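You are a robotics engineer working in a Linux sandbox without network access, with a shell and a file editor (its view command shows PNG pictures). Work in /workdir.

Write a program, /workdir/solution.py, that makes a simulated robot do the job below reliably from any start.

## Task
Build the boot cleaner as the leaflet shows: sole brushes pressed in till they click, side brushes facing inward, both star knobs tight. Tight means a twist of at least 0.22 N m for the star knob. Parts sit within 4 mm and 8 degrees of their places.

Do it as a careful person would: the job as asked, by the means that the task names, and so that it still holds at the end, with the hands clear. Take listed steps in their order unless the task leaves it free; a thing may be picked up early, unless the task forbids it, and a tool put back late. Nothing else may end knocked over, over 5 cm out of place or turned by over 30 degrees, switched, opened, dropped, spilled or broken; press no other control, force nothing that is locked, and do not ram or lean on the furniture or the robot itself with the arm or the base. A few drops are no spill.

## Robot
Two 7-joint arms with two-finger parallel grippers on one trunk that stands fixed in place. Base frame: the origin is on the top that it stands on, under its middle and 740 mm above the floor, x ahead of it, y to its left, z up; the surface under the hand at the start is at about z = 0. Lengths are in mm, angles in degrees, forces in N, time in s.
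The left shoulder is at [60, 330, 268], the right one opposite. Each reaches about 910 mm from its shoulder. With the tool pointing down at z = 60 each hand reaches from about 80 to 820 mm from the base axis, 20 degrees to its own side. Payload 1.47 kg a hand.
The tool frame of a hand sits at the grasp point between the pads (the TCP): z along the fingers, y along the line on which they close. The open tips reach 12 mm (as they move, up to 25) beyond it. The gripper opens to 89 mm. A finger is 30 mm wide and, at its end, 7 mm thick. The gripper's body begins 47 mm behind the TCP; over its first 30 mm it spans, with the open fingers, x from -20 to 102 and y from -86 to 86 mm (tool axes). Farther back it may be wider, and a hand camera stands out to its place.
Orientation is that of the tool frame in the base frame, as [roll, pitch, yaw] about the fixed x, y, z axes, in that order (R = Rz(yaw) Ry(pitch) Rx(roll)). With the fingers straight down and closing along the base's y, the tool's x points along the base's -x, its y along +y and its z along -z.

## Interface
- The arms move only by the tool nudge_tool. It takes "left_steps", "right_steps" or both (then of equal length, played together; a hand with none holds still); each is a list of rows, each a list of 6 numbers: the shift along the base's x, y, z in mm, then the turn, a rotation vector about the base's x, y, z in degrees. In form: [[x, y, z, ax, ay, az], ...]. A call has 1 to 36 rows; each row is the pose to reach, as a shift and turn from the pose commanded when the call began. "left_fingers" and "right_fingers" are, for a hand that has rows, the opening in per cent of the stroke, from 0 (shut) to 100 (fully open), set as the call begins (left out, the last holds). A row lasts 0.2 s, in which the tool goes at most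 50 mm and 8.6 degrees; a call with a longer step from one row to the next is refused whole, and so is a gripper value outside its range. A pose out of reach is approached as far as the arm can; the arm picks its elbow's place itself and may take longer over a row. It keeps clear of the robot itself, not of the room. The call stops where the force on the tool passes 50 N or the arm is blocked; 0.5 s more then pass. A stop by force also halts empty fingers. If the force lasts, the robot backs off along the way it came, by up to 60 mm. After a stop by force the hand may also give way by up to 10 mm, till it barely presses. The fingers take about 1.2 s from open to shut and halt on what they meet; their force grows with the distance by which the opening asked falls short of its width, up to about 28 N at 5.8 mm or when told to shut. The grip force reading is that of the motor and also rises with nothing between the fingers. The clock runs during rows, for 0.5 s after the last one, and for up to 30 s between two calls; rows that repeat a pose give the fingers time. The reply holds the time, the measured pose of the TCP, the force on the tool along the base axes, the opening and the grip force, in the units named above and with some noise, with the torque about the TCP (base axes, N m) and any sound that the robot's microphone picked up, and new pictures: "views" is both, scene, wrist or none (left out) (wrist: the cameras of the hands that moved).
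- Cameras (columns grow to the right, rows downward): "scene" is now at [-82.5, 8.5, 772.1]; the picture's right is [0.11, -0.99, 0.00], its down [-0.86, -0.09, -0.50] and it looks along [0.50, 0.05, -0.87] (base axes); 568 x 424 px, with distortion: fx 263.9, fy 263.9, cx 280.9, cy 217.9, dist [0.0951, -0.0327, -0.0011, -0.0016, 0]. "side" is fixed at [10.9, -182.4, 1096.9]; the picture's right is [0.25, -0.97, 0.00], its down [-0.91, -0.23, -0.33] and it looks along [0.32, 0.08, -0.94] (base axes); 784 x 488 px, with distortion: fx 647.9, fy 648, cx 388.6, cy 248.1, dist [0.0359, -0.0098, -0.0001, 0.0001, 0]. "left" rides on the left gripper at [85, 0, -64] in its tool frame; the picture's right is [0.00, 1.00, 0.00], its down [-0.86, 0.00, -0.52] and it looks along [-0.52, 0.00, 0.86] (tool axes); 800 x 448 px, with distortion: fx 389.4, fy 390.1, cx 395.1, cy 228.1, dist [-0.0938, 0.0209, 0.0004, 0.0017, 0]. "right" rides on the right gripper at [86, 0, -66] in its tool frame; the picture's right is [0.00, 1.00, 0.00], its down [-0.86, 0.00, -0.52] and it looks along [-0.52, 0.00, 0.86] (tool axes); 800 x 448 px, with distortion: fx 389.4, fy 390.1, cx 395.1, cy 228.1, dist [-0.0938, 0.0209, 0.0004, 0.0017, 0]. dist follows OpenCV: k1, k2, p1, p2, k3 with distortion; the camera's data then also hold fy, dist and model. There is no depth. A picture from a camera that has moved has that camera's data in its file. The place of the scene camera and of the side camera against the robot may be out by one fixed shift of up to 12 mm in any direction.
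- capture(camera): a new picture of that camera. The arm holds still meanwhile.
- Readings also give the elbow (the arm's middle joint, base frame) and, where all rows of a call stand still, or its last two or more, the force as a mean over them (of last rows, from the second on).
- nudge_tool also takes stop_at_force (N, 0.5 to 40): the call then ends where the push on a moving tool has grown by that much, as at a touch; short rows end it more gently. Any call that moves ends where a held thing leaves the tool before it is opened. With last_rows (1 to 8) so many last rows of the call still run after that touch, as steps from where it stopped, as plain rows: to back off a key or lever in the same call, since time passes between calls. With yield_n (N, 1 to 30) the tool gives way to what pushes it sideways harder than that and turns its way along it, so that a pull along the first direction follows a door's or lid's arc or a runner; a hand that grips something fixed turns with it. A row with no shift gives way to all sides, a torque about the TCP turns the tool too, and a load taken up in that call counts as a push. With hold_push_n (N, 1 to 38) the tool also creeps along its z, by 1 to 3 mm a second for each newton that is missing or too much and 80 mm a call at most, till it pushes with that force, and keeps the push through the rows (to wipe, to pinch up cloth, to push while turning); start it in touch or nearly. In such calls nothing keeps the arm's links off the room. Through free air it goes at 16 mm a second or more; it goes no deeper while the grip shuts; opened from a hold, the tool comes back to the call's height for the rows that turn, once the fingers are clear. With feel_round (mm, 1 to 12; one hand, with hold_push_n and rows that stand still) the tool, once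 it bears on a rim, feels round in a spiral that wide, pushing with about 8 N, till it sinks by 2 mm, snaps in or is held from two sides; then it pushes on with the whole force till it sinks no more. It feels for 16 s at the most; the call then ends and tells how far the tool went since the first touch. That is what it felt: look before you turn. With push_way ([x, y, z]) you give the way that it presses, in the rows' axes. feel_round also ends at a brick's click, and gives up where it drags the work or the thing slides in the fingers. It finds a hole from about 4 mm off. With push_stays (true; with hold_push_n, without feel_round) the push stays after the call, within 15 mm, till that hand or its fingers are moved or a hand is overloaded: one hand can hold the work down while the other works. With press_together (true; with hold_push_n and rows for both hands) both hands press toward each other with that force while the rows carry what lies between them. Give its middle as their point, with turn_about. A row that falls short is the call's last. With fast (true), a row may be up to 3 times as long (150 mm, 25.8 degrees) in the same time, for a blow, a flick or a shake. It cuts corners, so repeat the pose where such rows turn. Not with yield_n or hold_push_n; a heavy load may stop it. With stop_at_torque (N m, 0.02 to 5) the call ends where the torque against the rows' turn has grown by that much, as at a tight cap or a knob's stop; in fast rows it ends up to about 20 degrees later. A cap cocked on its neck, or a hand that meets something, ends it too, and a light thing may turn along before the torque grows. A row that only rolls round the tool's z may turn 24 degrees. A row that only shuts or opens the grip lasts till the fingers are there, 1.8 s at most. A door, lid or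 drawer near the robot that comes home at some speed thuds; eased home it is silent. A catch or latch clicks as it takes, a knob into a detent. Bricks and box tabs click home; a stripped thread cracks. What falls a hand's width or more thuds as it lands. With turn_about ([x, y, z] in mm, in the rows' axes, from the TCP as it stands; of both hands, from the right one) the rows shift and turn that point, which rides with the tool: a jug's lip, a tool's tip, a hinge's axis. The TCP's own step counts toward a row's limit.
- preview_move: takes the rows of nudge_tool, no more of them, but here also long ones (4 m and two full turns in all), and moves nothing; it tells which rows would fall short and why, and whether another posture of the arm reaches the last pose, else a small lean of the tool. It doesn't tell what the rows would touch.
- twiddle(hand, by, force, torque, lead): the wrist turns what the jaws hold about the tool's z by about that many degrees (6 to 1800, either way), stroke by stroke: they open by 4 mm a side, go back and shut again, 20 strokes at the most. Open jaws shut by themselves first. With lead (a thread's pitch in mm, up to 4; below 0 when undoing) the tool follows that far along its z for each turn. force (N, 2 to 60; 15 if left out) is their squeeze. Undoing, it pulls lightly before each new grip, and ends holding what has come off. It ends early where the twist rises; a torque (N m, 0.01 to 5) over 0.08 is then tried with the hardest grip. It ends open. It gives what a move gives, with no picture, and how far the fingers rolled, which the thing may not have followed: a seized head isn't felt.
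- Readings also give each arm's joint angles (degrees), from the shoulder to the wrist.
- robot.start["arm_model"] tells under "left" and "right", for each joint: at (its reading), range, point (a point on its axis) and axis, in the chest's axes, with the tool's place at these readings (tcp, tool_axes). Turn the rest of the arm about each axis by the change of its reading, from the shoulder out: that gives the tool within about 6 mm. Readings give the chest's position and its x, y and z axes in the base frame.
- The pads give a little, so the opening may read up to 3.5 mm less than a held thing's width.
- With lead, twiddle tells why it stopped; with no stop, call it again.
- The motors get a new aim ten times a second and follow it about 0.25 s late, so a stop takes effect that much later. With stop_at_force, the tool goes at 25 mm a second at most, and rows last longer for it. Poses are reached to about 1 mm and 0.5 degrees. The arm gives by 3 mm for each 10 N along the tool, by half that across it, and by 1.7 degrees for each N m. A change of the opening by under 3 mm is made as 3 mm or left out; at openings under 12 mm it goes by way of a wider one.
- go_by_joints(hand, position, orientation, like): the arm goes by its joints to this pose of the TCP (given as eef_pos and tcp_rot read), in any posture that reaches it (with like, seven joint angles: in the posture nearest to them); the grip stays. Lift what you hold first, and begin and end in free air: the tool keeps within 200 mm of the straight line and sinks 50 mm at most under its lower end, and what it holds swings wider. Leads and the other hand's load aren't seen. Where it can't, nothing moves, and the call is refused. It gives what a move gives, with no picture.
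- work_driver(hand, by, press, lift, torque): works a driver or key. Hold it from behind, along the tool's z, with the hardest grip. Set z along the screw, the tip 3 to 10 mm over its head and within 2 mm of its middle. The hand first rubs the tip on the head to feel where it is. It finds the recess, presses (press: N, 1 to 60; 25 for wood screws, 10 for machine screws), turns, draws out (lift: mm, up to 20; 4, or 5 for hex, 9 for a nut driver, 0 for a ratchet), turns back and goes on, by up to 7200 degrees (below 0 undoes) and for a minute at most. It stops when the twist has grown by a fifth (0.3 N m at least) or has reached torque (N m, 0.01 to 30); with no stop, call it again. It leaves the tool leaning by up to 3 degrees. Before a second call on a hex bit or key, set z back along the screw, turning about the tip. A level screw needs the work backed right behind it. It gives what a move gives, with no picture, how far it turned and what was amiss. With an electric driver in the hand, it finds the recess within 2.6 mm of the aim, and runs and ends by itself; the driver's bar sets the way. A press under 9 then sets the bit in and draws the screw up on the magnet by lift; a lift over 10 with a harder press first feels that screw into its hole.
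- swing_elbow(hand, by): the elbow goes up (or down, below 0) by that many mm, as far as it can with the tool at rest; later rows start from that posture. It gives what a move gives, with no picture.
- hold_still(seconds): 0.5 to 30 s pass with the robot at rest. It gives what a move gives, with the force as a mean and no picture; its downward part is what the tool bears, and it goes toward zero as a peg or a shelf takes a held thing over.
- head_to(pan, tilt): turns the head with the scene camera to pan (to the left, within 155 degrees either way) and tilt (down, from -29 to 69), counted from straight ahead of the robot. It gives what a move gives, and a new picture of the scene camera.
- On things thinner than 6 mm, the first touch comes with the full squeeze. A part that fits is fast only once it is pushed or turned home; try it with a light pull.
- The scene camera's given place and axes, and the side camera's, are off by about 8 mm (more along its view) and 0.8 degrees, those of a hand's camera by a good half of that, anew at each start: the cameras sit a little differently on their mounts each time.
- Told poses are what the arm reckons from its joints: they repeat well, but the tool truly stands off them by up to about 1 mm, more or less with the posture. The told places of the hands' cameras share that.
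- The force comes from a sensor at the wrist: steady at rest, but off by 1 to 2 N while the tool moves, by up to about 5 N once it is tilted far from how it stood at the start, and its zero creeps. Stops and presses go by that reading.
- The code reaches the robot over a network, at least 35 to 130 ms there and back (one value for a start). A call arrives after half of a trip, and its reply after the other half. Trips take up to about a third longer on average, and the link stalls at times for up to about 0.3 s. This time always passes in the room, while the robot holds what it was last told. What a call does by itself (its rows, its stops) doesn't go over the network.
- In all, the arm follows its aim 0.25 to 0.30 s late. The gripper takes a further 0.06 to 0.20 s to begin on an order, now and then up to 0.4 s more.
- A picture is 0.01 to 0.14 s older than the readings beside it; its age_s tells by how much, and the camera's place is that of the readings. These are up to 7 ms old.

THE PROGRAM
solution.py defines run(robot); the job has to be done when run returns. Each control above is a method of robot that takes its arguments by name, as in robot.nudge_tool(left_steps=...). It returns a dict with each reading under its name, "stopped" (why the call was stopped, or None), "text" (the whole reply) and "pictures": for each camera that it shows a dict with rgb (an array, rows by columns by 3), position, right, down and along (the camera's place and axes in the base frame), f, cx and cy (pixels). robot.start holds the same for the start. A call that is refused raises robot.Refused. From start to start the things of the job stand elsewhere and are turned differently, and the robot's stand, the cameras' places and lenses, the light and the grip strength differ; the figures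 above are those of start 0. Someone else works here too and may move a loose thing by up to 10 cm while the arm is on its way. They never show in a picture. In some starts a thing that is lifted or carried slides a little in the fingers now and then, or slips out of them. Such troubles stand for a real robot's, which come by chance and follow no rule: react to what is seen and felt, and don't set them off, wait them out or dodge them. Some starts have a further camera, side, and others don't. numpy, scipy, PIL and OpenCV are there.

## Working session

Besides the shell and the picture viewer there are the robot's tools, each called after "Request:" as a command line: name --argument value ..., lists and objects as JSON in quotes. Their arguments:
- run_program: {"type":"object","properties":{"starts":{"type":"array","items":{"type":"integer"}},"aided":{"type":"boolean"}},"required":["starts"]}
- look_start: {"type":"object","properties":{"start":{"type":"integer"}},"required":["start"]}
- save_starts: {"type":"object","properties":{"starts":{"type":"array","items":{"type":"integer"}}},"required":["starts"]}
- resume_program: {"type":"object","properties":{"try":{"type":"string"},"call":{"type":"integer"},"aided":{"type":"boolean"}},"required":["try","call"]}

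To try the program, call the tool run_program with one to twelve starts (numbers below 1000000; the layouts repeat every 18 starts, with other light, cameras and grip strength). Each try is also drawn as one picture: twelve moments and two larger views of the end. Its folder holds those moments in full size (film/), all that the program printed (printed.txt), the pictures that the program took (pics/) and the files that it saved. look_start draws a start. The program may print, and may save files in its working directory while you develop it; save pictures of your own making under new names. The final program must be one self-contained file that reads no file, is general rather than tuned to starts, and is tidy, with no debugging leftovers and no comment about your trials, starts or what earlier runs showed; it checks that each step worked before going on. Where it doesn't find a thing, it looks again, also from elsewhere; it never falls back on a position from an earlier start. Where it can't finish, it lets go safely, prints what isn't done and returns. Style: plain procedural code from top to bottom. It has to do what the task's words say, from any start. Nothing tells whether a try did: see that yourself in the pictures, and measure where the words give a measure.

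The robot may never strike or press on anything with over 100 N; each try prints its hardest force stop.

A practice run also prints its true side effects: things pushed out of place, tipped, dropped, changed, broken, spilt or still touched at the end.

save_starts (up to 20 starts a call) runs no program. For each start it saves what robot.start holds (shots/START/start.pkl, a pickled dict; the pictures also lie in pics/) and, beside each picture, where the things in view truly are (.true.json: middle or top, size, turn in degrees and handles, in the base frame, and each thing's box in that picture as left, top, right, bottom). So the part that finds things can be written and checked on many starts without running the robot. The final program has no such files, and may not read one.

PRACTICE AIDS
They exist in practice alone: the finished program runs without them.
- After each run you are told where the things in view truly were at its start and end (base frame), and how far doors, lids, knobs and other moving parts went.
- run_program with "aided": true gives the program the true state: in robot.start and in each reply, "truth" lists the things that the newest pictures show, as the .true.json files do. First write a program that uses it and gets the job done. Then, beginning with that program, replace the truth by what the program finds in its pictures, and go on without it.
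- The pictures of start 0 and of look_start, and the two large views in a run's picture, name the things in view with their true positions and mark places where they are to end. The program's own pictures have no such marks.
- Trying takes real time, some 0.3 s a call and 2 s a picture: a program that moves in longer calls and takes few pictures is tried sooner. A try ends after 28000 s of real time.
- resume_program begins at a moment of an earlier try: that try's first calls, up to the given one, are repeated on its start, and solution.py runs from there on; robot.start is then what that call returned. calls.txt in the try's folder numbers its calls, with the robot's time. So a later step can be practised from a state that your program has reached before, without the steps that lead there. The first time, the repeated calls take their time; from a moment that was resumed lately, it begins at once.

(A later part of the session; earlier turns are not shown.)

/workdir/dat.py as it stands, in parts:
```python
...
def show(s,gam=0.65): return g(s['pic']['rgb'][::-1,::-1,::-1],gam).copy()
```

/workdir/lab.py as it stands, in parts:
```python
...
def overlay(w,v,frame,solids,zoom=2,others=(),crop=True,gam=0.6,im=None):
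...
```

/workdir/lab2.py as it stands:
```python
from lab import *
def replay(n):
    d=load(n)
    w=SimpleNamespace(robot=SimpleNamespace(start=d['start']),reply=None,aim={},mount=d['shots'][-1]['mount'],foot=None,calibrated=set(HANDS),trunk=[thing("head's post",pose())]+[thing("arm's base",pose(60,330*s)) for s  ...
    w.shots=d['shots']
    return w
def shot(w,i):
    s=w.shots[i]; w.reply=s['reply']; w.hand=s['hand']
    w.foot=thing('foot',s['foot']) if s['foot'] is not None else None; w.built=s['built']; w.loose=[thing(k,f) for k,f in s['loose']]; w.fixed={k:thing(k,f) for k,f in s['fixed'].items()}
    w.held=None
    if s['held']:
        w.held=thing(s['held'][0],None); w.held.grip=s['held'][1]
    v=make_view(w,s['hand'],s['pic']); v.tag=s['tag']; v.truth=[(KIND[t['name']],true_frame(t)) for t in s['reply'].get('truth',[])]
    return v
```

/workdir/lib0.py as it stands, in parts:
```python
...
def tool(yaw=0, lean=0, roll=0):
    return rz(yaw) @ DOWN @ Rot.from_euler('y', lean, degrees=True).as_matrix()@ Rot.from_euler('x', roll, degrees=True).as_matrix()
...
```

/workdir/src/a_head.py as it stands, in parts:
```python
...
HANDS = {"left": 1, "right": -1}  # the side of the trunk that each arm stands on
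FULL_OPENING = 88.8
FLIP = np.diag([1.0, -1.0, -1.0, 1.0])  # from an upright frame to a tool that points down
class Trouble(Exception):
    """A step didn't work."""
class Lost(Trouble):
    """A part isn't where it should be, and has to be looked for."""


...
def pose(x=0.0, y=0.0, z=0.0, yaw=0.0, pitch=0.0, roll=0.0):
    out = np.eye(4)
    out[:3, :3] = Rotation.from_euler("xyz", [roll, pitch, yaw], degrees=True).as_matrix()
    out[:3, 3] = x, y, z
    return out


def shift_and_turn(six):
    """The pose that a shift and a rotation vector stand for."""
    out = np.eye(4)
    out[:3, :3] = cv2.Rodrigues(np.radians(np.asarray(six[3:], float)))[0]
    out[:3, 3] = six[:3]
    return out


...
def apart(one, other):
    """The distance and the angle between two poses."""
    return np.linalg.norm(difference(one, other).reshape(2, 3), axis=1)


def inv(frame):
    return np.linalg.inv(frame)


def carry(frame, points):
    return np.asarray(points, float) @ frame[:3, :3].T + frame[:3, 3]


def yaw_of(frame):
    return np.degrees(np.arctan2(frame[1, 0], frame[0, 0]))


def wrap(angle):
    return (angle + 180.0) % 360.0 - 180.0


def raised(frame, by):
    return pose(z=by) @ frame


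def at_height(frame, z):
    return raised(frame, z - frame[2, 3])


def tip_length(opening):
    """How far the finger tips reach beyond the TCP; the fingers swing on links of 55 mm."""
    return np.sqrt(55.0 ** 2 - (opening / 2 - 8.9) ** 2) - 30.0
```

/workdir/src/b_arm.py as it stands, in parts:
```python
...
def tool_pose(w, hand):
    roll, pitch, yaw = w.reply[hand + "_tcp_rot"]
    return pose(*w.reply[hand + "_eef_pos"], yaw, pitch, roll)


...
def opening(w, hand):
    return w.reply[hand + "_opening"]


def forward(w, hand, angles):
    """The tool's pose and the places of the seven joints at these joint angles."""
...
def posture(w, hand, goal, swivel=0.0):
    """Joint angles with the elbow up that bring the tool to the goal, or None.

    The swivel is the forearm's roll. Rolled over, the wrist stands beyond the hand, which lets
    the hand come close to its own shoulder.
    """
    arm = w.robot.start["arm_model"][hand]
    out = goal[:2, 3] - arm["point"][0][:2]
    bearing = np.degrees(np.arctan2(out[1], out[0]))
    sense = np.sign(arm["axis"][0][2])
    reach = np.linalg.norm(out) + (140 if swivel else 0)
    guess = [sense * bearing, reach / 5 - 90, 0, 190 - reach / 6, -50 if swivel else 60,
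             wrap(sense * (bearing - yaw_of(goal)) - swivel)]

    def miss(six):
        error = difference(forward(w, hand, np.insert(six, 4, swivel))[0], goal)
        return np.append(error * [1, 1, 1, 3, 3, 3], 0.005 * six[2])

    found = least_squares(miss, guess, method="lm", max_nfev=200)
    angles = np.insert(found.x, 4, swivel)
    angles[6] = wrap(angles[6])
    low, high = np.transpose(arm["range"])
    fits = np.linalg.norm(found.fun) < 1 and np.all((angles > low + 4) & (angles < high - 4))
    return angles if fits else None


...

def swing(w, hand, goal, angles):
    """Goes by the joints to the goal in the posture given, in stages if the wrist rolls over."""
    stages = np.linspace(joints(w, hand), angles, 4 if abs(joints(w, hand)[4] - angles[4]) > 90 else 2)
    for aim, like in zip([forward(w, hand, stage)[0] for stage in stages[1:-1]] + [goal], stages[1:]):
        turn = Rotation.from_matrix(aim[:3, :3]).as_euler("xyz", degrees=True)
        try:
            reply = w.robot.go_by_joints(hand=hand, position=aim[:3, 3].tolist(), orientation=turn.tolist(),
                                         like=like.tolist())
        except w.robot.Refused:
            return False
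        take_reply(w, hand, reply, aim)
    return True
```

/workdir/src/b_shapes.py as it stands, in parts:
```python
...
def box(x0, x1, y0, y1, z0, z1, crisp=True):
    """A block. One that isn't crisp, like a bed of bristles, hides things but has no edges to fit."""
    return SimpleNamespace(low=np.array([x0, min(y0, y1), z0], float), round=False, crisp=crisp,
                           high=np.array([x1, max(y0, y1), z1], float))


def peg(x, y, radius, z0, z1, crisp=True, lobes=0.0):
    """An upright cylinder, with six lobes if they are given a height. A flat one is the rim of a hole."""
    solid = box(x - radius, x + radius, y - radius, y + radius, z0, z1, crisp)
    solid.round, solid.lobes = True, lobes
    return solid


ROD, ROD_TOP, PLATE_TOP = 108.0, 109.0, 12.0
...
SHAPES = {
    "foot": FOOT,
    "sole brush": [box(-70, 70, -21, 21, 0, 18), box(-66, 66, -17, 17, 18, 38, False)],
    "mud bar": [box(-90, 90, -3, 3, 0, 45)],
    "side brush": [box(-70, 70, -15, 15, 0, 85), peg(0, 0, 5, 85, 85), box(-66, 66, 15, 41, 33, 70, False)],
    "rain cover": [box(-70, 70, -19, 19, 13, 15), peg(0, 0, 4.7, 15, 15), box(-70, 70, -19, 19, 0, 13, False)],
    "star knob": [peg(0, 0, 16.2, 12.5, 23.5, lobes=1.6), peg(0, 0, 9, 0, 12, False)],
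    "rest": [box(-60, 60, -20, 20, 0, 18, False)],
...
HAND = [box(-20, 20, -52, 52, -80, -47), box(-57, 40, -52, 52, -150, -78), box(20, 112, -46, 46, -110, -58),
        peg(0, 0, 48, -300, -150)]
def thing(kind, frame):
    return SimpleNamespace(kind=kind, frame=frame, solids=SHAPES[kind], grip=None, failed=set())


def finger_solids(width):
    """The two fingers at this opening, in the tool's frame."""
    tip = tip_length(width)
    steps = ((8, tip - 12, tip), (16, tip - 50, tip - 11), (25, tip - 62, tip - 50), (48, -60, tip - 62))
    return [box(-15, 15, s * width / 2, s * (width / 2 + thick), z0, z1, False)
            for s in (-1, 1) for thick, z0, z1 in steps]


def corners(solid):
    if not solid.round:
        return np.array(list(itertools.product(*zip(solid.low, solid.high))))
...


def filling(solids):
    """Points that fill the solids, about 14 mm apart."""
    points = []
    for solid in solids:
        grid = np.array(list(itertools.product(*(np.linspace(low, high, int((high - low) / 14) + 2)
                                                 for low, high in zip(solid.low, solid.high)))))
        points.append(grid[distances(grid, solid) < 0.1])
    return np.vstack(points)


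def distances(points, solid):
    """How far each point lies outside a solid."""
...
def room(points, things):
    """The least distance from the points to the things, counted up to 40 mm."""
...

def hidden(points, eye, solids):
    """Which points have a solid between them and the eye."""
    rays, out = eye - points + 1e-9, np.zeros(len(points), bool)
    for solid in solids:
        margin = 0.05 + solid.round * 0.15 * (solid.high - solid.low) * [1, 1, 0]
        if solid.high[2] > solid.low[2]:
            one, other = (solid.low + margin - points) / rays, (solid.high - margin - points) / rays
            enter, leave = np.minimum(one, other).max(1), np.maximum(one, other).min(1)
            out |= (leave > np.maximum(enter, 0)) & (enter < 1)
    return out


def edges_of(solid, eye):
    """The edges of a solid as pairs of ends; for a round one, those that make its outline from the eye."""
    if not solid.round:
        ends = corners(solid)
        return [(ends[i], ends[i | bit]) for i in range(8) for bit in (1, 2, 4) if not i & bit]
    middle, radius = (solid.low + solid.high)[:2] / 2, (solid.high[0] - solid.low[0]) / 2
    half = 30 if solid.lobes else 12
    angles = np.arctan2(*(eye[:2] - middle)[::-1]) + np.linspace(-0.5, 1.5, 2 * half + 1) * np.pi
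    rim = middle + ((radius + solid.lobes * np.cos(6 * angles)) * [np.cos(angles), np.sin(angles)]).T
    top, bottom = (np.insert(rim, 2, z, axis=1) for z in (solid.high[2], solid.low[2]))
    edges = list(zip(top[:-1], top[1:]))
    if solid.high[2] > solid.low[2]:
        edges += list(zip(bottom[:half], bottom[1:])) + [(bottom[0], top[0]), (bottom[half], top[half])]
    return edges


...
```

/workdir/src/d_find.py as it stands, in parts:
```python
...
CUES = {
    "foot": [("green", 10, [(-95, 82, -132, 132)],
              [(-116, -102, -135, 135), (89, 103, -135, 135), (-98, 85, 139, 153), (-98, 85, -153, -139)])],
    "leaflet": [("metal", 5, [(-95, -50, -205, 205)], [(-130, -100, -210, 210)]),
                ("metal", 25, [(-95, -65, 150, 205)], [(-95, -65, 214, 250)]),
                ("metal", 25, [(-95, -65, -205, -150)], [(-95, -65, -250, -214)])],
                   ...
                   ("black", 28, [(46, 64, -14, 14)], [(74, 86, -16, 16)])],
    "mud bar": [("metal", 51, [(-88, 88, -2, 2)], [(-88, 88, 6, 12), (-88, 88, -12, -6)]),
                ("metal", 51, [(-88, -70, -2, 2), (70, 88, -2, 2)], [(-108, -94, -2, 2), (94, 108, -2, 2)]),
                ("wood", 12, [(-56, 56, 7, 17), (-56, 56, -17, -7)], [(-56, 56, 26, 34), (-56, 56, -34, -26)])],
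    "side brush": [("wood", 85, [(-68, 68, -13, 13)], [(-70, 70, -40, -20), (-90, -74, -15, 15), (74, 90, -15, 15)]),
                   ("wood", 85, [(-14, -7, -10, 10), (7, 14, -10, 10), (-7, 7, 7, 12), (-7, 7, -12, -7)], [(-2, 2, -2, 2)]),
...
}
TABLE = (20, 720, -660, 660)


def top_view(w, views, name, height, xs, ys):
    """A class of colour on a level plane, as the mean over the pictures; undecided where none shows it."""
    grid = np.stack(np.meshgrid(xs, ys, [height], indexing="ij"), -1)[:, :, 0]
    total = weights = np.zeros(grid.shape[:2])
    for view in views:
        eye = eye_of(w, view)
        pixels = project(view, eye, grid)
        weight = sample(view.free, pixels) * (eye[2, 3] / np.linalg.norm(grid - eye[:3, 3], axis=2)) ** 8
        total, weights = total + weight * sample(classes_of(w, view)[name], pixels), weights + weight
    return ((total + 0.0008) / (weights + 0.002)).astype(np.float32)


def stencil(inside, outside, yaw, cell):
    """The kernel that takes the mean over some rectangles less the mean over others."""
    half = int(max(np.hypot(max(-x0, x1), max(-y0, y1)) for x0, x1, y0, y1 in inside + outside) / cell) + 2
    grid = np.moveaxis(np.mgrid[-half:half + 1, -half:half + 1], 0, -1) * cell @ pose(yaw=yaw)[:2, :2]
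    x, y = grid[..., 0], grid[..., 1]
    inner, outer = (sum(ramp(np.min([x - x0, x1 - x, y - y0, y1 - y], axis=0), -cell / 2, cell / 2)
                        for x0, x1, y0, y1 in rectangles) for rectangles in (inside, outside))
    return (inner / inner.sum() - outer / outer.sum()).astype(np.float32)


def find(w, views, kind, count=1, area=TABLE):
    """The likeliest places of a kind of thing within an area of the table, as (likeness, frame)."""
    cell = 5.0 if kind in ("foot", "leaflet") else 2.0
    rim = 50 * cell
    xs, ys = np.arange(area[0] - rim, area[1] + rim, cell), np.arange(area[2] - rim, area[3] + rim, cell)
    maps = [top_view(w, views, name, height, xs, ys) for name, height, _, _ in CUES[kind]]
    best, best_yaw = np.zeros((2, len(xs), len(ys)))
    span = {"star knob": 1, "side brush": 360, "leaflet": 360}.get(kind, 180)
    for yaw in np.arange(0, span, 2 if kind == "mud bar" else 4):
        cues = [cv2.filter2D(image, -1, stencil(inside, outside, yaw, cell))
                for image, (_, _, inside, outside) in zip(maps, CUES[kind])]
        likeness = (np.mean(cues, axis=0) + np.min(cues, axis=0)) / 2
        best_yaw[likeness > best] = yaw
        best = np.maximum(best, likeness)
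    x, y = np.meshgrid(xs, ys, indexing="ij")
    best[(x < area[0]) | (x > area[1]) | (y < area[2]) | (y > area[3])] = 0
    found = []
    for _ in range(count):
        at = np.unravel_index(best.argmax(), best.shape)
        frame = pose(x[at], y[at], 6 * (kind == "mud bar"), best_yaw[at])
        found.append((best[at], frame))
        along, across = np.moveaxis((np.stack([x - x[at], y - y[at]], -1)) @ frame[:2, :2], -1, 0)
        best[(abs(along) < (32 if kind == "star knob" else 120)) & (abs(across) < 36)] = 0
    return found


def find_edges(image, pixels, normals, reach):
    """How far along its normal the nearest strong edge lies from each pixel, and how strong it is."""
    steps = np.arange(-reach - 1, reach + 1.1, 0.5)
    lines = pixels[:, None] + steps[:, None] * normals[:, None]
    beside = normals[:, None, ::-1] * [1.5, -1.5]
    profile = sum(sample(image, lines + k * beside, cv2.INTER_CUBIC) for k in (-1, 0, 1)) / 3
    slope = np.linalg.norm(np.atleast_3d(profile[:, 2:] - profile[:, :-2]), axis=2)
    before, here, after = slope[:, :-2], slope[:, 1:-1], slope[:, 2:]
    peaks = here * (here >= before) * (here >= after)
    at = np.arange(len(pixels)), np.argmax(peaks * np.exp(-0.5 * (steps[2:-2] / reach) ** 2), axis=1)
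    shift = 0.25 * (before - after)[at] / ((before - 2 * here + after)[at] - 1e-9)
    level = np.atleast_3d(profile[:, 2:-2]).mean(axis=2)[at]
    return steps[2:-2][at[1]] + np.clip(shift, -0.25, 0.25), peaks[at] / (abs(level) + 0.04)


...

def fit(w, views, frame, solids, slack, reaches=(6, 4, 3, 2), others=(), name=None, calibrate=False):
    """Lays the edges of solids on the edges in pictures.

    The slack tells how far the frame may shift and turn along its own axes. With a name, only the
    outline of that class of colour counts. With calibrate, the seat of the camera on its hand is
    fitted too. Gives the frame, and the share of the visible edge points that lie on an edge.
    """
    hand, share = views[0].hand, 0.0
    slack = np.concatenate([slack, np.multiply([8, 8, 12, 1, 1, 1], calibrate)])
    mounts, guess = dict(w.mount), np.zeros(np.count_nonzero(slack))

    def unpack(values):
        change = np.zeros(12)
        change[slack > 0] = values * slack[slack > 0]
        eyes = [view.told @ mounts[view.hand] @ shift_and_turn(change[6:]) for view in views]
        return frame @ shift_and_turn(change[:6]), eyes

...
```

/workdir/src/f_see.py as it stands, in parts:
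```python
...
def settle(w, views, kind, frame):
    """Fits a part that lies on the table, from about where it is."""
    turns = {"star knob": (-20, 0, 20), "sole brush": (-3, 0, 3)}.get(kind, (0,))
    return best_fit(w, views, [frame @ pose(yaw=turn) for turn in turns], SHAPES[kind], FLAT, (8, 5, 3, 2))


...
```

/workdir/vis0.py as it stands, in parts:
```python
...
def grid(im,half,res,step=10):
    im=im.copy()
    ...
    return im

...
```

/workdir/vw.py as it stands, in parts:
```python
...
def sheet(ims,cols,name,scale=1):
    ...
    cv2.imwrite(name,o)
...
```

View /workdir/my/a.png

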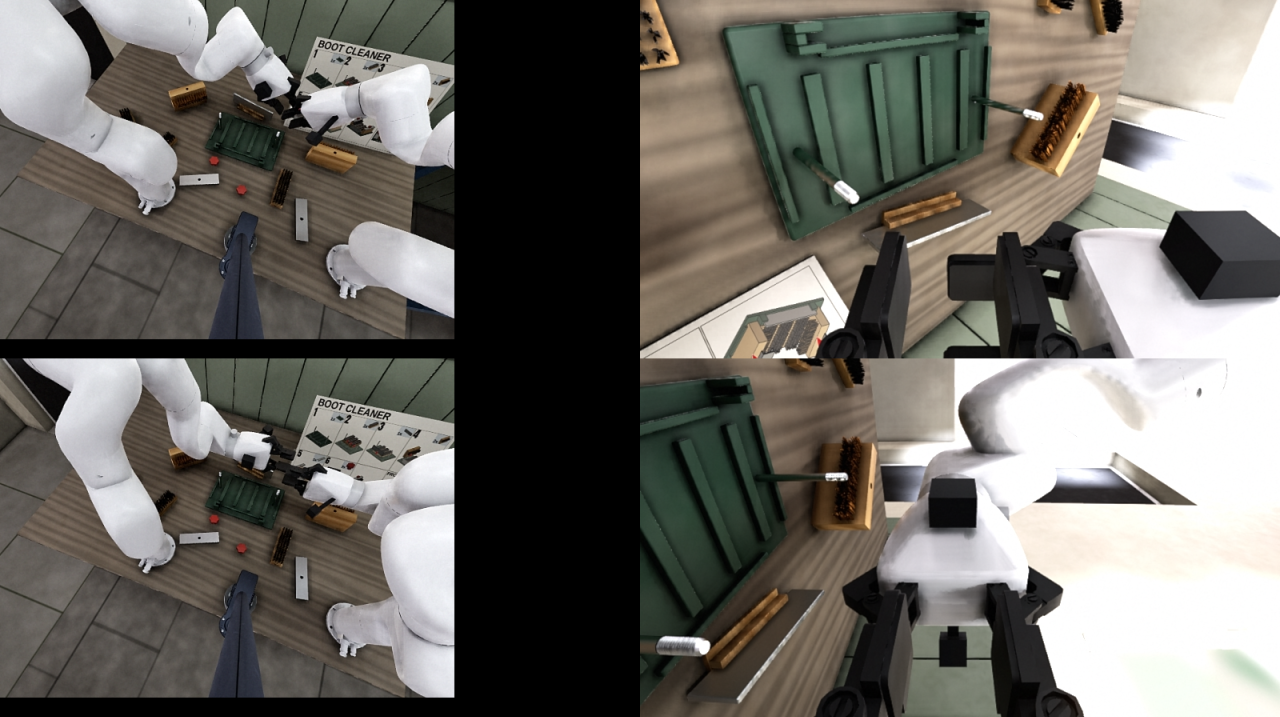

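```bash
cd /workdir; cat > t13.py <<'E'
from lab2 import *
ims=[]
for n,idx in (('runs/015_start18/data.pkl',(23,29)),('runs/015_start21/data.pkl',(23,28)),('runs/015_start19/data.pkl',(37,65))):
    w=replay(n)
    for i in idx:
        grip=shot(w,i) and w.held.grip
        v=shot(w,i-1); F=v.tool@grip
        im=overlay(w,v,F,SHAPES['sole brush'],zoom=2,crop=False)
        ims.append(im[280:540,560:1080])
w=replay('runs/016_start26/data.pkl')
print([(i,s['tag'],s['held'] and s['held'][0][:4]) for i,s in enumerate(w.shots) if s['tag']=='grip'])
for i in (16,18,23,25,33,35):
    ims.append(cv2.resize(show(w.shots[i]['pic'] and w.shots[i]),(520,291),interpolation=cv2.INTER_AREA))
sheet(ims,3,'my/a.png')
E
python3 t13.py
```

```text
[(1, 'grip', 'sole'), (6, 'grip', 'sole'), (11, 'grip', 'sole'), (16, 'grip', 'mud '), (23, 'grip', 'rain'), (28, 'grip', 'rain'), (33, 'grip', 'star'), (38, 'grip', 'star')]
```

View /workdir/my/a.png

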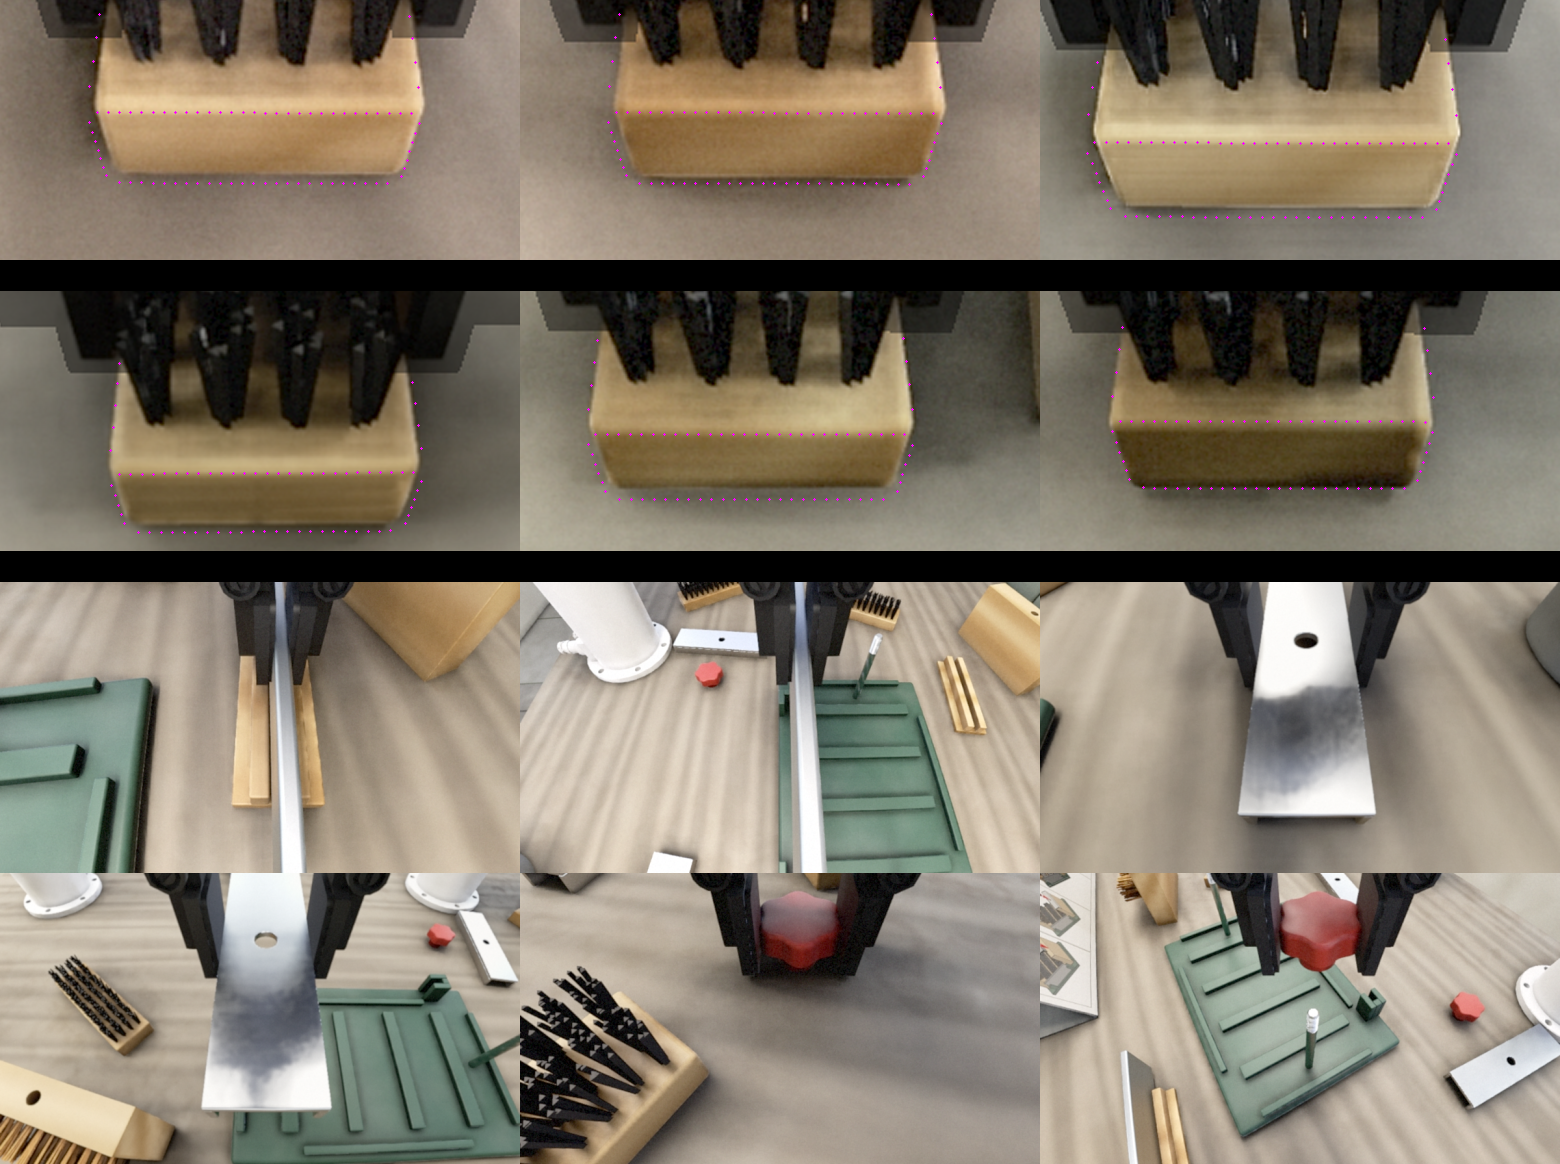

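```bash
cd /workdir; cp -r src src_v1; python3 - <<'E'
p='src/a_head.py'; s=open(p).read()
s=s.replace('''    """A part isn't where it should be, and has to be looked for."""
''','''    """A part isn't where it should be, and has to be looked for. Holds the part and what happened."""
''')
s=s.replace('''def wrap(angle):''','''def tilt_of(frame):
    return np.degrees(np.arccos(np.clip(frame[2, 2], -1, 1)))


def level(frame):
    return pose(*frame[:3, 3], yaw_of(frame))


def wrap(angle):''')
s+='''
def other_hand(hand):
    return next(name for name in HANDS if name != hand)

'''
open(p,'w').write(s)

p='src/b_arm.py'; s=open(p).read()
s=s[:s.index("    guess = [sense")]+'''    guess = [sense * bearing, reach / 5 - 90, 0, 190 - reach / 6, swivel, -50 if swivel else 60,
             wrap(sense * (bearing - yaw_of(goal)) - swivel)]

    def miss(angles):
        error = difference(forward(w, hand, angles)[0], goal) * [1, 1, 1, 3, 3, 3]
        return np.append(error, [0.004 * angles[2], (0.1 if swivel else 0.002) * (angles[4] - swivel)])

    found = least_squares(miss, guess, method="lm", max_nfev=250)
    angles = np.append(found.x[:6], wrap(found.x[6]))
    low, high = np.transpose(arm["range"])
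    fits = np.linalg.norm(found.fun[:6]) < 0.5 and np.all((angles > low + 4) & (angles < high - 4))
    return angles if fits else None


def take_reply(w, hand, reply, aim=None):
    """Keeps a reply, and the pose that the hand is now commanded to. Tells whether it got to the aim."""
    w.reply = reply
    measured = tool_pose(w, hand)
    reached = aim is not None and not reply["stopped"] and np.all(apart(aim, measured) < [5, 2])
    w.aim[hand] = aim if reached else measured
    w.clicked |= "snap" in reply["text"] or "click" in reply["text"]
    if w.held and hand == w.hand:
        w.held.frame = measured @ w.held.grip
        if "left the tool" in (reply["stopped"] or "") or opening(w, hand) < w.held.width - 3:
            raise Lost(w.held, "slipped in the fingers")
    return reached


def poses_along(start, goals, step):
    """Poses on straight ways from goal to goal, at most `step` mm and 8 degrees apart."""
    poses = []
    for goal in goals:
        count = max(1, int(np.ceil(max(apart(start, goal) / [step, 8]))))
        for way in np.linspace(0, difference(start, goal), count + 1)[1:]:
            poses.append(shift_and_turn([0, 0, 0, *way[3:]]) @ start)
            poses[-1][:3, 3] = start[:3, 3] + way[:3]
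        start = goal
    return poses


def rows_of(start, poses):
    """The rows that lead through the poses; their turns go on smoothly past half a turn."""
    rows = [np.zeros(6)]
    for row in (difference(start, frame) for frame in poses):
        if np.linalg.norm(row[3:] - rows[-1][3:]) > 180:
            row[3:] *= 1 - 360 / np.linalg.norm(row[3:])
        rows.append(row)
    return [row.tolist() for row in rows[1:]]


def move(w, hand, *goals, step=40.0, width=None, **options):
    """Goes straight from goal to goal, by at most `step` mm a row. Tells whether it got there."""
    if width is not None:
        options[hand + "_fingers"] = float(np.clip(100 * width / FULL_OPENING, 0, 100))
    poses = poses_along(w.aim[hand], goals, step)
    for first in range(0, len(poses), 36):
        batch = poses[first:first + 36]
        reply = w.robot.nudge_tool(**{hand + "_steps": rows_of(w.aim[hand], batch)}, **options)
        if not take_reply(w, hand, reply, batch[-1]):
            return False
    return True


def in_reach(w, hand, *goals):
    """Whether the arm can go straight from goal to goal without meeting the robot or a joint's end."""
    rows = rows_of(w.aim[hand], poses_along(w.aim[hand], goals, 30))
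    rows = rows[::-(len(rows) // 36 + 1)][::-1]
    return "fall short" not in w.robot.preview_move(**{hand + "_steps": rows})["text"]


'''+s[s.index("def swing("):]
open(p,'w').write(s)

p='src/b_shapes.py'; s=open(p).read()
s=s.replace('"sole brush": [box(-70, 70, -21, 21, 0, 18), box(-66, 66, -17, 17, 18, 38, False)]','"sole brush": [box(-70, 70, -20.7, 20.7, 1.5, 17), box(-66, 66, -18.5, 18.5, 17, 38, False)]')
s=s.replace("peg(0, 0, 9, 0, 12, False)],","peg(0, 0, 9, 0, 12.5)],")
s=s.replace("points.append(grid[distances(grid, solid) < 0.1])","points.append(grid[distances(grid, solid) < 2])")
s=s.replace("solids=SHAPES[kind], grip=None, failed=set())","solids=SHAPES[kind], grip=None, width=None, marks=None, failed=set())")
s=s.replace("""    top, bottom = (np.insert(rim, 2, z, axis=1) for z in (solid.high[2], solid.low[2]))
    edges = list(zip(top[:-1], top[1:]))
    if solid.high[2] > solid.low[2]:
        edges += list(zip(bottom[:half], bottom[1:])) + [(bottom[0], top[0]), (bottom[half], top[half])]
""","""    ends = sorted((solid.high[2], solid.low[2]), key=lambda z: abs(z - eye[2]))
    near, far = (np.insert(rim, 2, z, axis=1) for z in ends)
    edges = list(zip(near[:-1], near[1:]))
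    if solid.high[2] > solid.low[2]:
        edges += list(zip(far[:half], far[1:])) + [(far[0], near[0]), (far[half], near[half])]
""")
s=s.replace('''def hidden(points''','''def skyline(things):
    """A map, in cells of 5 mm, of how high the things stand within 20 mm of each place."""
    points = np.vstack([carry(other.frame, filling(other.solids)) for other in things])
    tops = np.zeros((500, 500), np.float32)
    np.maximum.at(tops, cells(points), points[:, 2])
    return cv2.dilate(tops, cv2.getStructuringElement(cv2.MORPH_ELLIPSE, (9, 9)))


def cells(points):
    return tuple(np.clip(np.round(points[:, :2].T / 5).astype(int) + 250, 0, 499))


def clear_of(tops, tool, points):
    """The tool's pose at the height where its points pass 15 mm over the skyline."""
    placed = carry(tool, points)
    return raised(tool, (tops[cells(placed)] - placed[:, 2]).max() + 15)


def hidden(points''')
open(p,'w').write(s)

p='src/d_find.py'; s=open(p).read()
s=s.replace('''TABLE = (20, 720, -660, 660)
''','''TABLE = (20, 720, -660, 660)
# The turns about its length at which a fallen part comes to rest, and the colours of its solids.
LIES = {"sole brush": (0, -82, 180), "mud bar": (0, 90), "side brush": (0, -52, -90, 90),
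        "rain cover": (0, 90, 180), "star knob": (0, 54, 90, 180)}
COLOURS = {"sole brush": ("wood", "black"), "mud bar": ("metal",), "side brush": ("wood", None, "tawny"),
           "rain cover": (None, None, "metal"), "star knob": ("red",)}


def lying(kind, lie):
    """The frame of a part that lies on the table, turned about its length."""
    frame = pose(roll=lie)
    return raised(frame, -min(carry(frame, corners(solid))[:, 2].min() for solid in SHAPES[kind]) if lie else 0)


def cues_of(kind, lie):
    if not lie:
        return CUES[kind]
    cues, frame = [], lying(kind, lie)
    for name, solid in zip(COLOURS[kind], SHAPES[kind]):
        ends = carry(frame, corners(solid))
        (x0, y0, _), (x1, y1, top) = ends.min(axis=0), ends.max(axis=0)
        middle = carry(inv(frame), [[0, (y0 + y1) / 2, top], [0, (y0 + y1) / 2, 999]])
        if name and not hidden(middle[:1], middle[1], SHAPES[kind])[0]:
            ring = [(x0 - 14, x0 - 5, y0, y1), (x1 + 5, x1 + 14, y0, y1), (x0, x1, y0 - 14, y0 - 5),
                    (x0, x1, y1 + 5, y1 + 14)]
            cues.append((name, top, [(x0 + 3, x1 - 3, y0 + 3, y1 - 3)], ring))
    return cues
''')
old=s[s.index("def find(w"):s.index("def find_edges")]
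new='''def find(w, views, kind, count=1, area=TABLE, lie=0, floor=0):
    """The likeliest places of a kind of thing within an area, as (likeness, frame)."""
    cell = 5.0 if kind in ("foot", "leaflet") else 2.0
    rim, cues = 50 * cell, cues_of(kind, lie)
    xs, ys = np.arange(area[0] - rim, area[1] + rim, cell), np.arange(area[2] - rim, area[3] + rim, cell)
    maps = [top_view(w, views, name, floor + height, xs, ys) for name, height, _, _ in cues]
    best, best_yaw = np.zeros((2, len(xs), len(ys)))
    span = 360 if lie % 180 else {"star knob": 1, "side brush": 360, "leaflet": 360}.get(kind, 180)
    for yaw in np.arange(0, span, 2 if kind == "mud bar" else 4):
        fits = [cv2.filter2D(image, -1, stencil(inside, outside, yaw, cell))
                for image, (_, _, inside, outside) in zip(maps, cues)]
        likeness = (np.mean(fits, axis=0) + np.min(fits, axis=0)) / 2
        best_yaw[likeness > best] = yaw
        best = np.maximum(best, likeness)
    x, y = np.meshgrid(xs, ys, indexing="ij")
    best[(x < area[0]) | (x > area[1]) | (y < area[2]) | (y > area[3])] = 0
    found = []
    for _ in range(count):
        at = np.unravel_index(best.argmax(), best.shape)
        frame = pose(x[at], y[at], floor, best_yaw[at])
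        found.append((best[at], frame @ lying(kind, lie)))
        along, across = np.moveaxis((np.stack([x - x[at], y - y[at]], -1)) @ frame[:2, :2], -1, 0)
        best[(abs(along) < (32 if kind == "star knob" else 120)) & (abs(across) < 36)] = 0
    return found


'''
s=s.replace(old,new)
s=s.replace('("metal", 51, [(-88, 88','("metal", 45, [(-88, 88').replace('("metal", 51, [(-88, -70','("metal", 45, [(-88, -70')
s=s.replace('''[(-108, -94, -2, 2), (94, 108, -2, 2)]),
                ("wood", 12, [(-56, 56, 7, 17), (-56, 56, -17, -7)], [(-56, 56, 26, 34), (-56, 56, -34, -26)])],''','''[(-108, -94, -2, 2), (94, 108, -2, 2)])],''')
s=s.replace('''    "side brush": [("wood", 85''','''    "rest": [("wood", 12, [(-56, 56, 7, 17), (-56, 56, -17, -7)], [(-56, 56, 26, 34), (-56, 56, -34, -26)]),
             ("metal", 51, [(-88, 88, -2, 2)], [(-88, 88, 6, 12), (-88, 88, -12, -6)]),
             ("metal", 51, [(-88, -70, -2, 2), (70, 88, -2, 2)], [(-108, -94, -2, 2), (94, 108, -2, 2)])],
    "side brush": [("wood", 85''')
s=s.replace('2 if kind == "mud bar" else 4','2 if kind in ("mud bar", "rest") else 4')
s=s.replace('''others=(), name=None, calibrate=False):
    """Lays the edges of solids on the edges in pictures.

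    The slack tells how far the frame may shift and turn along its own axes. With a name, only the
    outline of that class of colour counts. With calibrate, the seat of the camera on its hand is
    fitted too. Gives the frame, and the share of the visible edge points that lie on an edge.
    """
    hand, share = views[0].hand, 0.0
''','''others=(), name=None, calibrate=False):
    """Lays the edges of solids on the edges in pictures.

    The slack tells how far the frame may shift (along, across, up) and turn. With a name, only the
    outline of that class of colour counts. With calibrate, the seat of the camera on its hand is
    fitted too. Gives the frame, and the share of the visible edge points that lie on an edge.
    """
    hand, share, axes = views[0].hand, 0.0, level(frame)
''')
s=s.replace("return frame @ shift_and_turn(change[:6]), eyes","return axes @ shift_and_turn(change[:6]) @ inv(axes) @ frame, eyes")
open(p,'w').write(s)
E
cat > src/e_plan.py <<'E'

# ---------------------------------------------------------------- planning

# The parts in the leaflet's order. width: between the pads; tips: height of the finger tips over the
# part's underside; offset: of the grip along the part; release: the opening to let go with; entry and
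# bottom: heights of the underside where the part first meets its seat and where it comes to rest.
PARTS = {
    "sole brush": SimpleNamespace(width=42, tips=8.5, offset=32, release=48, entry=20, bottom=13.3,
                                  seats=[pose(0, y) for y in (0, -56, 56)]),
    "mud bar": SimpleNamespace(width=6, tips=22, offset=25, release=14, entry=40, bottom=PLATE_TOP,
                               seats=[pose(-87.5, 0, 0, 90)]),
    "side brush": SimpleNamespace(width=30, tips=72, offset=0, release=50, entry=ROD_TOP, bottom=PLATE_TOP,
                                  seats=[pose(0, -ROD), pose(0, ROD, 0, 180)]),
    "rain cover": SimpleNamespace(width=38, tips=2.5, offset=0, release=56, entry=97, bottom=85,
                                  seats=[pose(0, -ROD), pose(0, ROD)]),
    "star knob": SimpleNamespace(width=35.5, tips=7, offset=0, release=52, entry=ROD_TOP, bottom=107,
                                 seats=[pose(0, -ROD), pose(0, ROD)]),
}
HOVER = 110.0  # how far back from its grip the hand looks at a part
BACK = pose(z=-HOVER)


def seated(w, kind=None):
    """The parts that are built in, at their places in the base frame."""
    return [thing(its_kind, w.foot.frame @ place) for its_kind, place in w.built if kind in (None, its_kind)]


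def free_seats(w, kind):
    taken = [place for its_kind, place in w.built if its_kind == kind]
    return [seat for seat in PARTS[kind].seats if all(apart(seat, at_height(place, 0))[0] > 20 for place in taken)]


def surroundings(w, but=None):
    """All that stands about on the table, apart from the foot and what is built onto it."""
    return [other for other in w.loose if other is not but] + list(w.fixed.values())


def obstacles(w, but=None):
    return surroundings(w, but) + ([w.foot] + seated(w) if w.foot else [])


def hand_points(width, held=None):
    """Points that fill the hand and the part that it holds, in the tool's frame."""
    points = filling(HAND + finger_solids(width))
    return points if held is None else np.vstack([points, carry(held.grip, filling(held.solids))])


def space_for(w, tool, points, others):
    """The room that the hand's points have among the others and the robot's trunk; none below the table."""
    placed = carry(tool, points)
    return room(placed, others + w.trunk) if placed[:, 2].min() > 0.5 else -1.0


def shoulder(w, hand):
    return np.array(w.robot.start["arm_model"][hand]["point"][0][:2])


def bearing_of(w, hand, frame):
    """The direction and the distance from a shoulder to a frame, seen from above."""
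    out = frame[:2, 3] - shoulder(w, hand)
    return np.degrees(np.arctan2(out[1], out[0])), np.linalg.norm(out)


def strain(w, hand, tool):
    """How far a pose is from where the arm works best."""
    bearing, distance = bearing_of(w, hand, tool)
    return abs(distance - 380) / 20 + abs(wrap(yaw_of(tool) - bearing)) / 30 + tilt_of(tool @ FLIP) / 5


def waypoint(w, hand, tool, height):
    """The pose above this one, and clear of the arm's own shoulder, from which the arm can swing."""
    out = tool[:2, 3] - shoulder(w, hand)
    out *= max(200 / np.linalg.norm(out) - 1, 0)
    return pose(*out, max(height - tool[2, 3], 0)) @ tool


def reaches(w, hand, tools, swivel):
    """Whether the arm gets to all these poses, and up and away from the last, with this roll of the forearm."""
    if min(bearing_of(w, other_hand(hand), tool)[1] for tool in tools) < 220:
        return False
    postures = (posture(w, hand, tool, swivel) for tool in tools + [waypoint(w, hand, tools[-1], 260)])
    return all(angles is not None and abs(angles[6]) < 165 for angles in postures)


def turns_of(kind):
    """The turns about its upright axis after which a part is as before."""
    return {"star knob": range(0, 360, 60), "side brush": (0,)}.get(kind, (0, 180))


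def choose_seat(w, hand, part, grip, swivel):
    """The place on the foot that suits this hand and grip best, or None. The middle sole brush comes first."""
    kind = part.kind
    choice, points = [], hand_points(PARTS[kind].release)
    for seat, turn in itertools.product(free_seats(w, kind)[:3 if w.built else 1], turns_of(kind)):
        place = seat @ pose(z=PARTS[kind].bottom, yaw=turn)
        tool = w.foot.frame @ place @ inv(grip)
        space = space_for(w, tool, points, surroundings(w, part))
        if space > 5:
            choice.append((strain(w, hand, tool) - min(space, 25), place, tool))
    return next((place for _, place, tool in sorted(choice, key=first) if reaches(w, hand, [tool], swivel)), None)


def open_spots(w, but):
    """Places on the table between the things that are known to stand on it, with the free room round each."""
    others = obstacles(w, but)
    ys = [other.frame[1, 3] for other in others]
    points = np.vstack([carry(other.frame, filling(other.solids)) for other in others])[:, :2]
    return [(pose(x, y), np.linalg.norm(points - (x, y), axis=1).min())
            for x, y in itertools.product(range(170, 600, 20), np.arange(min(ys), max(ys), 20))]


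def choose_spot(w):
    """The frame in which to put the held part down: upright if the hand allows, and handy to take anew."""
    part, hand = w.held, w.hand
    others, outline = obstacles(w, part), filling([box(-75, 75, -45, 45, 0, 10)])
    points, grasp = hand_points(part.width + 16), inv(part.grip)
    tips = (0, 12, 54, 90, 102) if part.kind == "star knob" else (0,)
    for pitch in (sense * tip for tip in tips for sense in (1, -1)):
        stance = pose(pitch=pitch) @ pose(yaw=-yaw_of(grasp @ pose(yaw=90) @ pose(roll=0)) - 90)
        stance = raised(stance, -min(carry(stance, filling(part.solids))[:, 2].min(), 0))
        if carry(stance @ grasp, points)[:, 2].min() < 0.5:
            continue
        choice = []
        for (spot, free), turn in itertools.product(open_spots(w, part), range(-90, 91, 30)):
            bearing, distance = bearing_of(w, hand, spot)
            frame = spot @ pose(yaw=bearing + turn)
            if 270 < distance < 560 and free > 40:
                space = room(carry(frame, outline), others)
                choice.append((apart(spot, part.frame)[0] / 20 + abs(turn) / 20 - space, frame @ stance))
        for _, frame in sorted(choice, key=first)[:60]:
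            if space_for(w, frame @ grasp, points, others) > 8 and reaches(w, hand, [frame @ grasp], w.swivel):
                return frame
    raise Trouble(f"there is no room to put the {part.kind} down")


def grasp_on(kind, side=0, turn=0, offset=None, lean=0, rise=0):
    """A way to hold a part: the tool's pose in the part's frame, and the width between the pads.

    The side tells from where the hand comes, as a turn about the part's length from its top. The
    turn tells at which end the camera is, and the lean tips the hand about the line of its pads.
    """
    data = PARTS[kind]
    tips, middle, width = data.tips, 0.0, data.width
    if side:
        ends = [carry(pose(roll=-side), corners(solid)) for solid in SHAPES[kind]]
        heights = np.vstack(ends)[:, 2]
        tips = max(heights.max() - 20, heights.min() + 1)
        across = np.vstack([solid for solid in ends if solid[:, 2].max() > tips])[:, 1]
        middle, width = (across.min() + across.max()) / 2, np.ptp(across)
    tips += rise + 12 * abs(np.sin(np.radians(lean)))
    frame = pose(roll=side) @ pose(0, middle, tips, turn) @ pose(data.offset if offset is None else offset)
    return SimpleNamespace(tool=frame @ FLIP @ pose(pitch=lean) @ pose(z=-tip_length(width)), width=width, side=side)


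def grasps_of(part):
    """The ways to take a part as it lies, as (awkwardness, grasp). Only those with none serve to build with."""
    kind, tilt = part.kind, tilt_of(part.frame)
    if kind == "star knob" and tilt > 20:
        uphill = np.degrees(np.arctan2(part.frame[2, 1], part.frame[2, 0]))
        for turn, lean, depth in itertools.product(range(0, 360, 180 if tilt < 160 else 30), range(-150, 151, 10), (9, 3)):
            tool = pose(z=18, yaw=uphill + turn) @ FLIP @ pose(pitch=lean) @ pose(z=depth - tip_length(35.5))
            if tilt_of(part.frame @ tool @ FLIP) < 62:
                yield 100 + abs(lean) - depth, SimpleNamespace(tool=tool, width=35.5, side=0)
        return
    turns = range(0, 360, 30) if kind == "star knob" else (0, 180)
    for side in (0, 90, -90, 180):
        offsets = (25,) if side else {PARTS[kind].offset} | ({0} if kind == "star knob" else {-50, -25, 0, 25, 50})
        for turn, offset, lean, rise in itertools.product(turns, sorted(offsets), (0, -14, 14, -26, 26), (0, 4)):
            grasp = grasp_on(kind, side, turn, offset, lean, rise)
            upright = (side, offset, lean, rise) == (0, PARTS[kind].offset, 0, 0) and tilt < 3
            if tilt_of(part.frame @ pose(roll=side)) < (40 if side else 60):
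                yield 0 if upright else 100 + abs(side) + abs(lean) / 3 + abs(offset) / 10 + 3 * rise, grasp


def choose_grasp(w, parts):
    """The best way to take one of these parts that hasn't failed yet."""
    best, best_cost = None, np.inf
    ways = [(awkward, part, number, grasp) for part in parts for number, (awkward, grasp) in enumerate(grasps_of(part))]
    for awkward, part, number, grasp in sorted(ways, key=first):
        tool, others = part.frame @ grasp.tool, obstacles(w, part)
        for extra in (24, 10) if awkward - 56 < best_cost else ():
            width = min(grasp.width + extra, FULL_OPENING)
            points = hand_points(width)
            space = min(space_for(w, tool @ pose(z=-back), points, others) for back in (0, HOVER / 2, HOVER))
            for hand, swivel in itertools.product(HANDS, (0, 168, -168)):
                cost = awkward - extra / 2 - 2 * min(space, 22) + strain(w, hand, tool) + 5 * (hand != w.hand)
                cost += 20 * bool(swivel)
                if space < 2 or cost >= best_cost or (hand, number, swivel) in part.failed:
                    continue
                if not reaches(w, hand, [tool, tool @ BACK], swivel):
                    continue
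                direct = not awkward and choose_seat(w, hand, part, inv(grasp.tool), swivel) is not None
                cost += 0 if direct or awkward else 100
                if cost < best_cost:
                    best_cost = cost
                    best = SimpleNamespace(part=part, hand=hand, swivel=swivel, grasp=grasp, width=width,
                                           direct=direct, name=(hand, number, swivel))
    if best is None:
        raise Trouble(f"no hand can take the {parts[0].kind}")
    return best


def choose_meeting(w, grasp):
    """The frame in which to hold a part out, so that both hands slant down toward it from their own sides."""
    part, giver, taker = w.held, w.hand, other_hand(w.hand)
    tools = {giver: inv(part.grip), taker: grasp.tool}
    up, left = -tools["left"][:3, 2] - tools["right"][:3, 2], tools["right"][:3, 2] - tools["left"][:3, 2]
    stance = np.eye(4)
    stance[:3, :3] = Rotation.align_vectors([[0, 0, 1], [0, 1, 0]], [up, left])[0].as_matrix()
    points = np.vstack([carry(tool, hand_points(70)) for tool in tools.values()] + [filling(part.solids)])
    tops, choice = skyline(obstacles(w, part)), []
    for x, y, turn in itertools.product(range(300, 500, 40), range(-120, 121, 40), (-40, -20, 0, 20, 40)):
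        frame = raised(clear_of(tops, pose(x, y, 0, turn) @ stance, points), 10)
        choice.append((frame[2, 3] + abs(y) / 5 + abs(turn) / 2, frame))
    for _, frame in sorted(choice, key=first):
        if all(reaches(w, hand, [frame @ tool, frame @ tool @ BACK], 0) for hand, tool in tools.items()):
            return frame
    raise Trouble(f"there is no place where the hands can pass the {part.kind} on")

E
```

```text
(no output)
```

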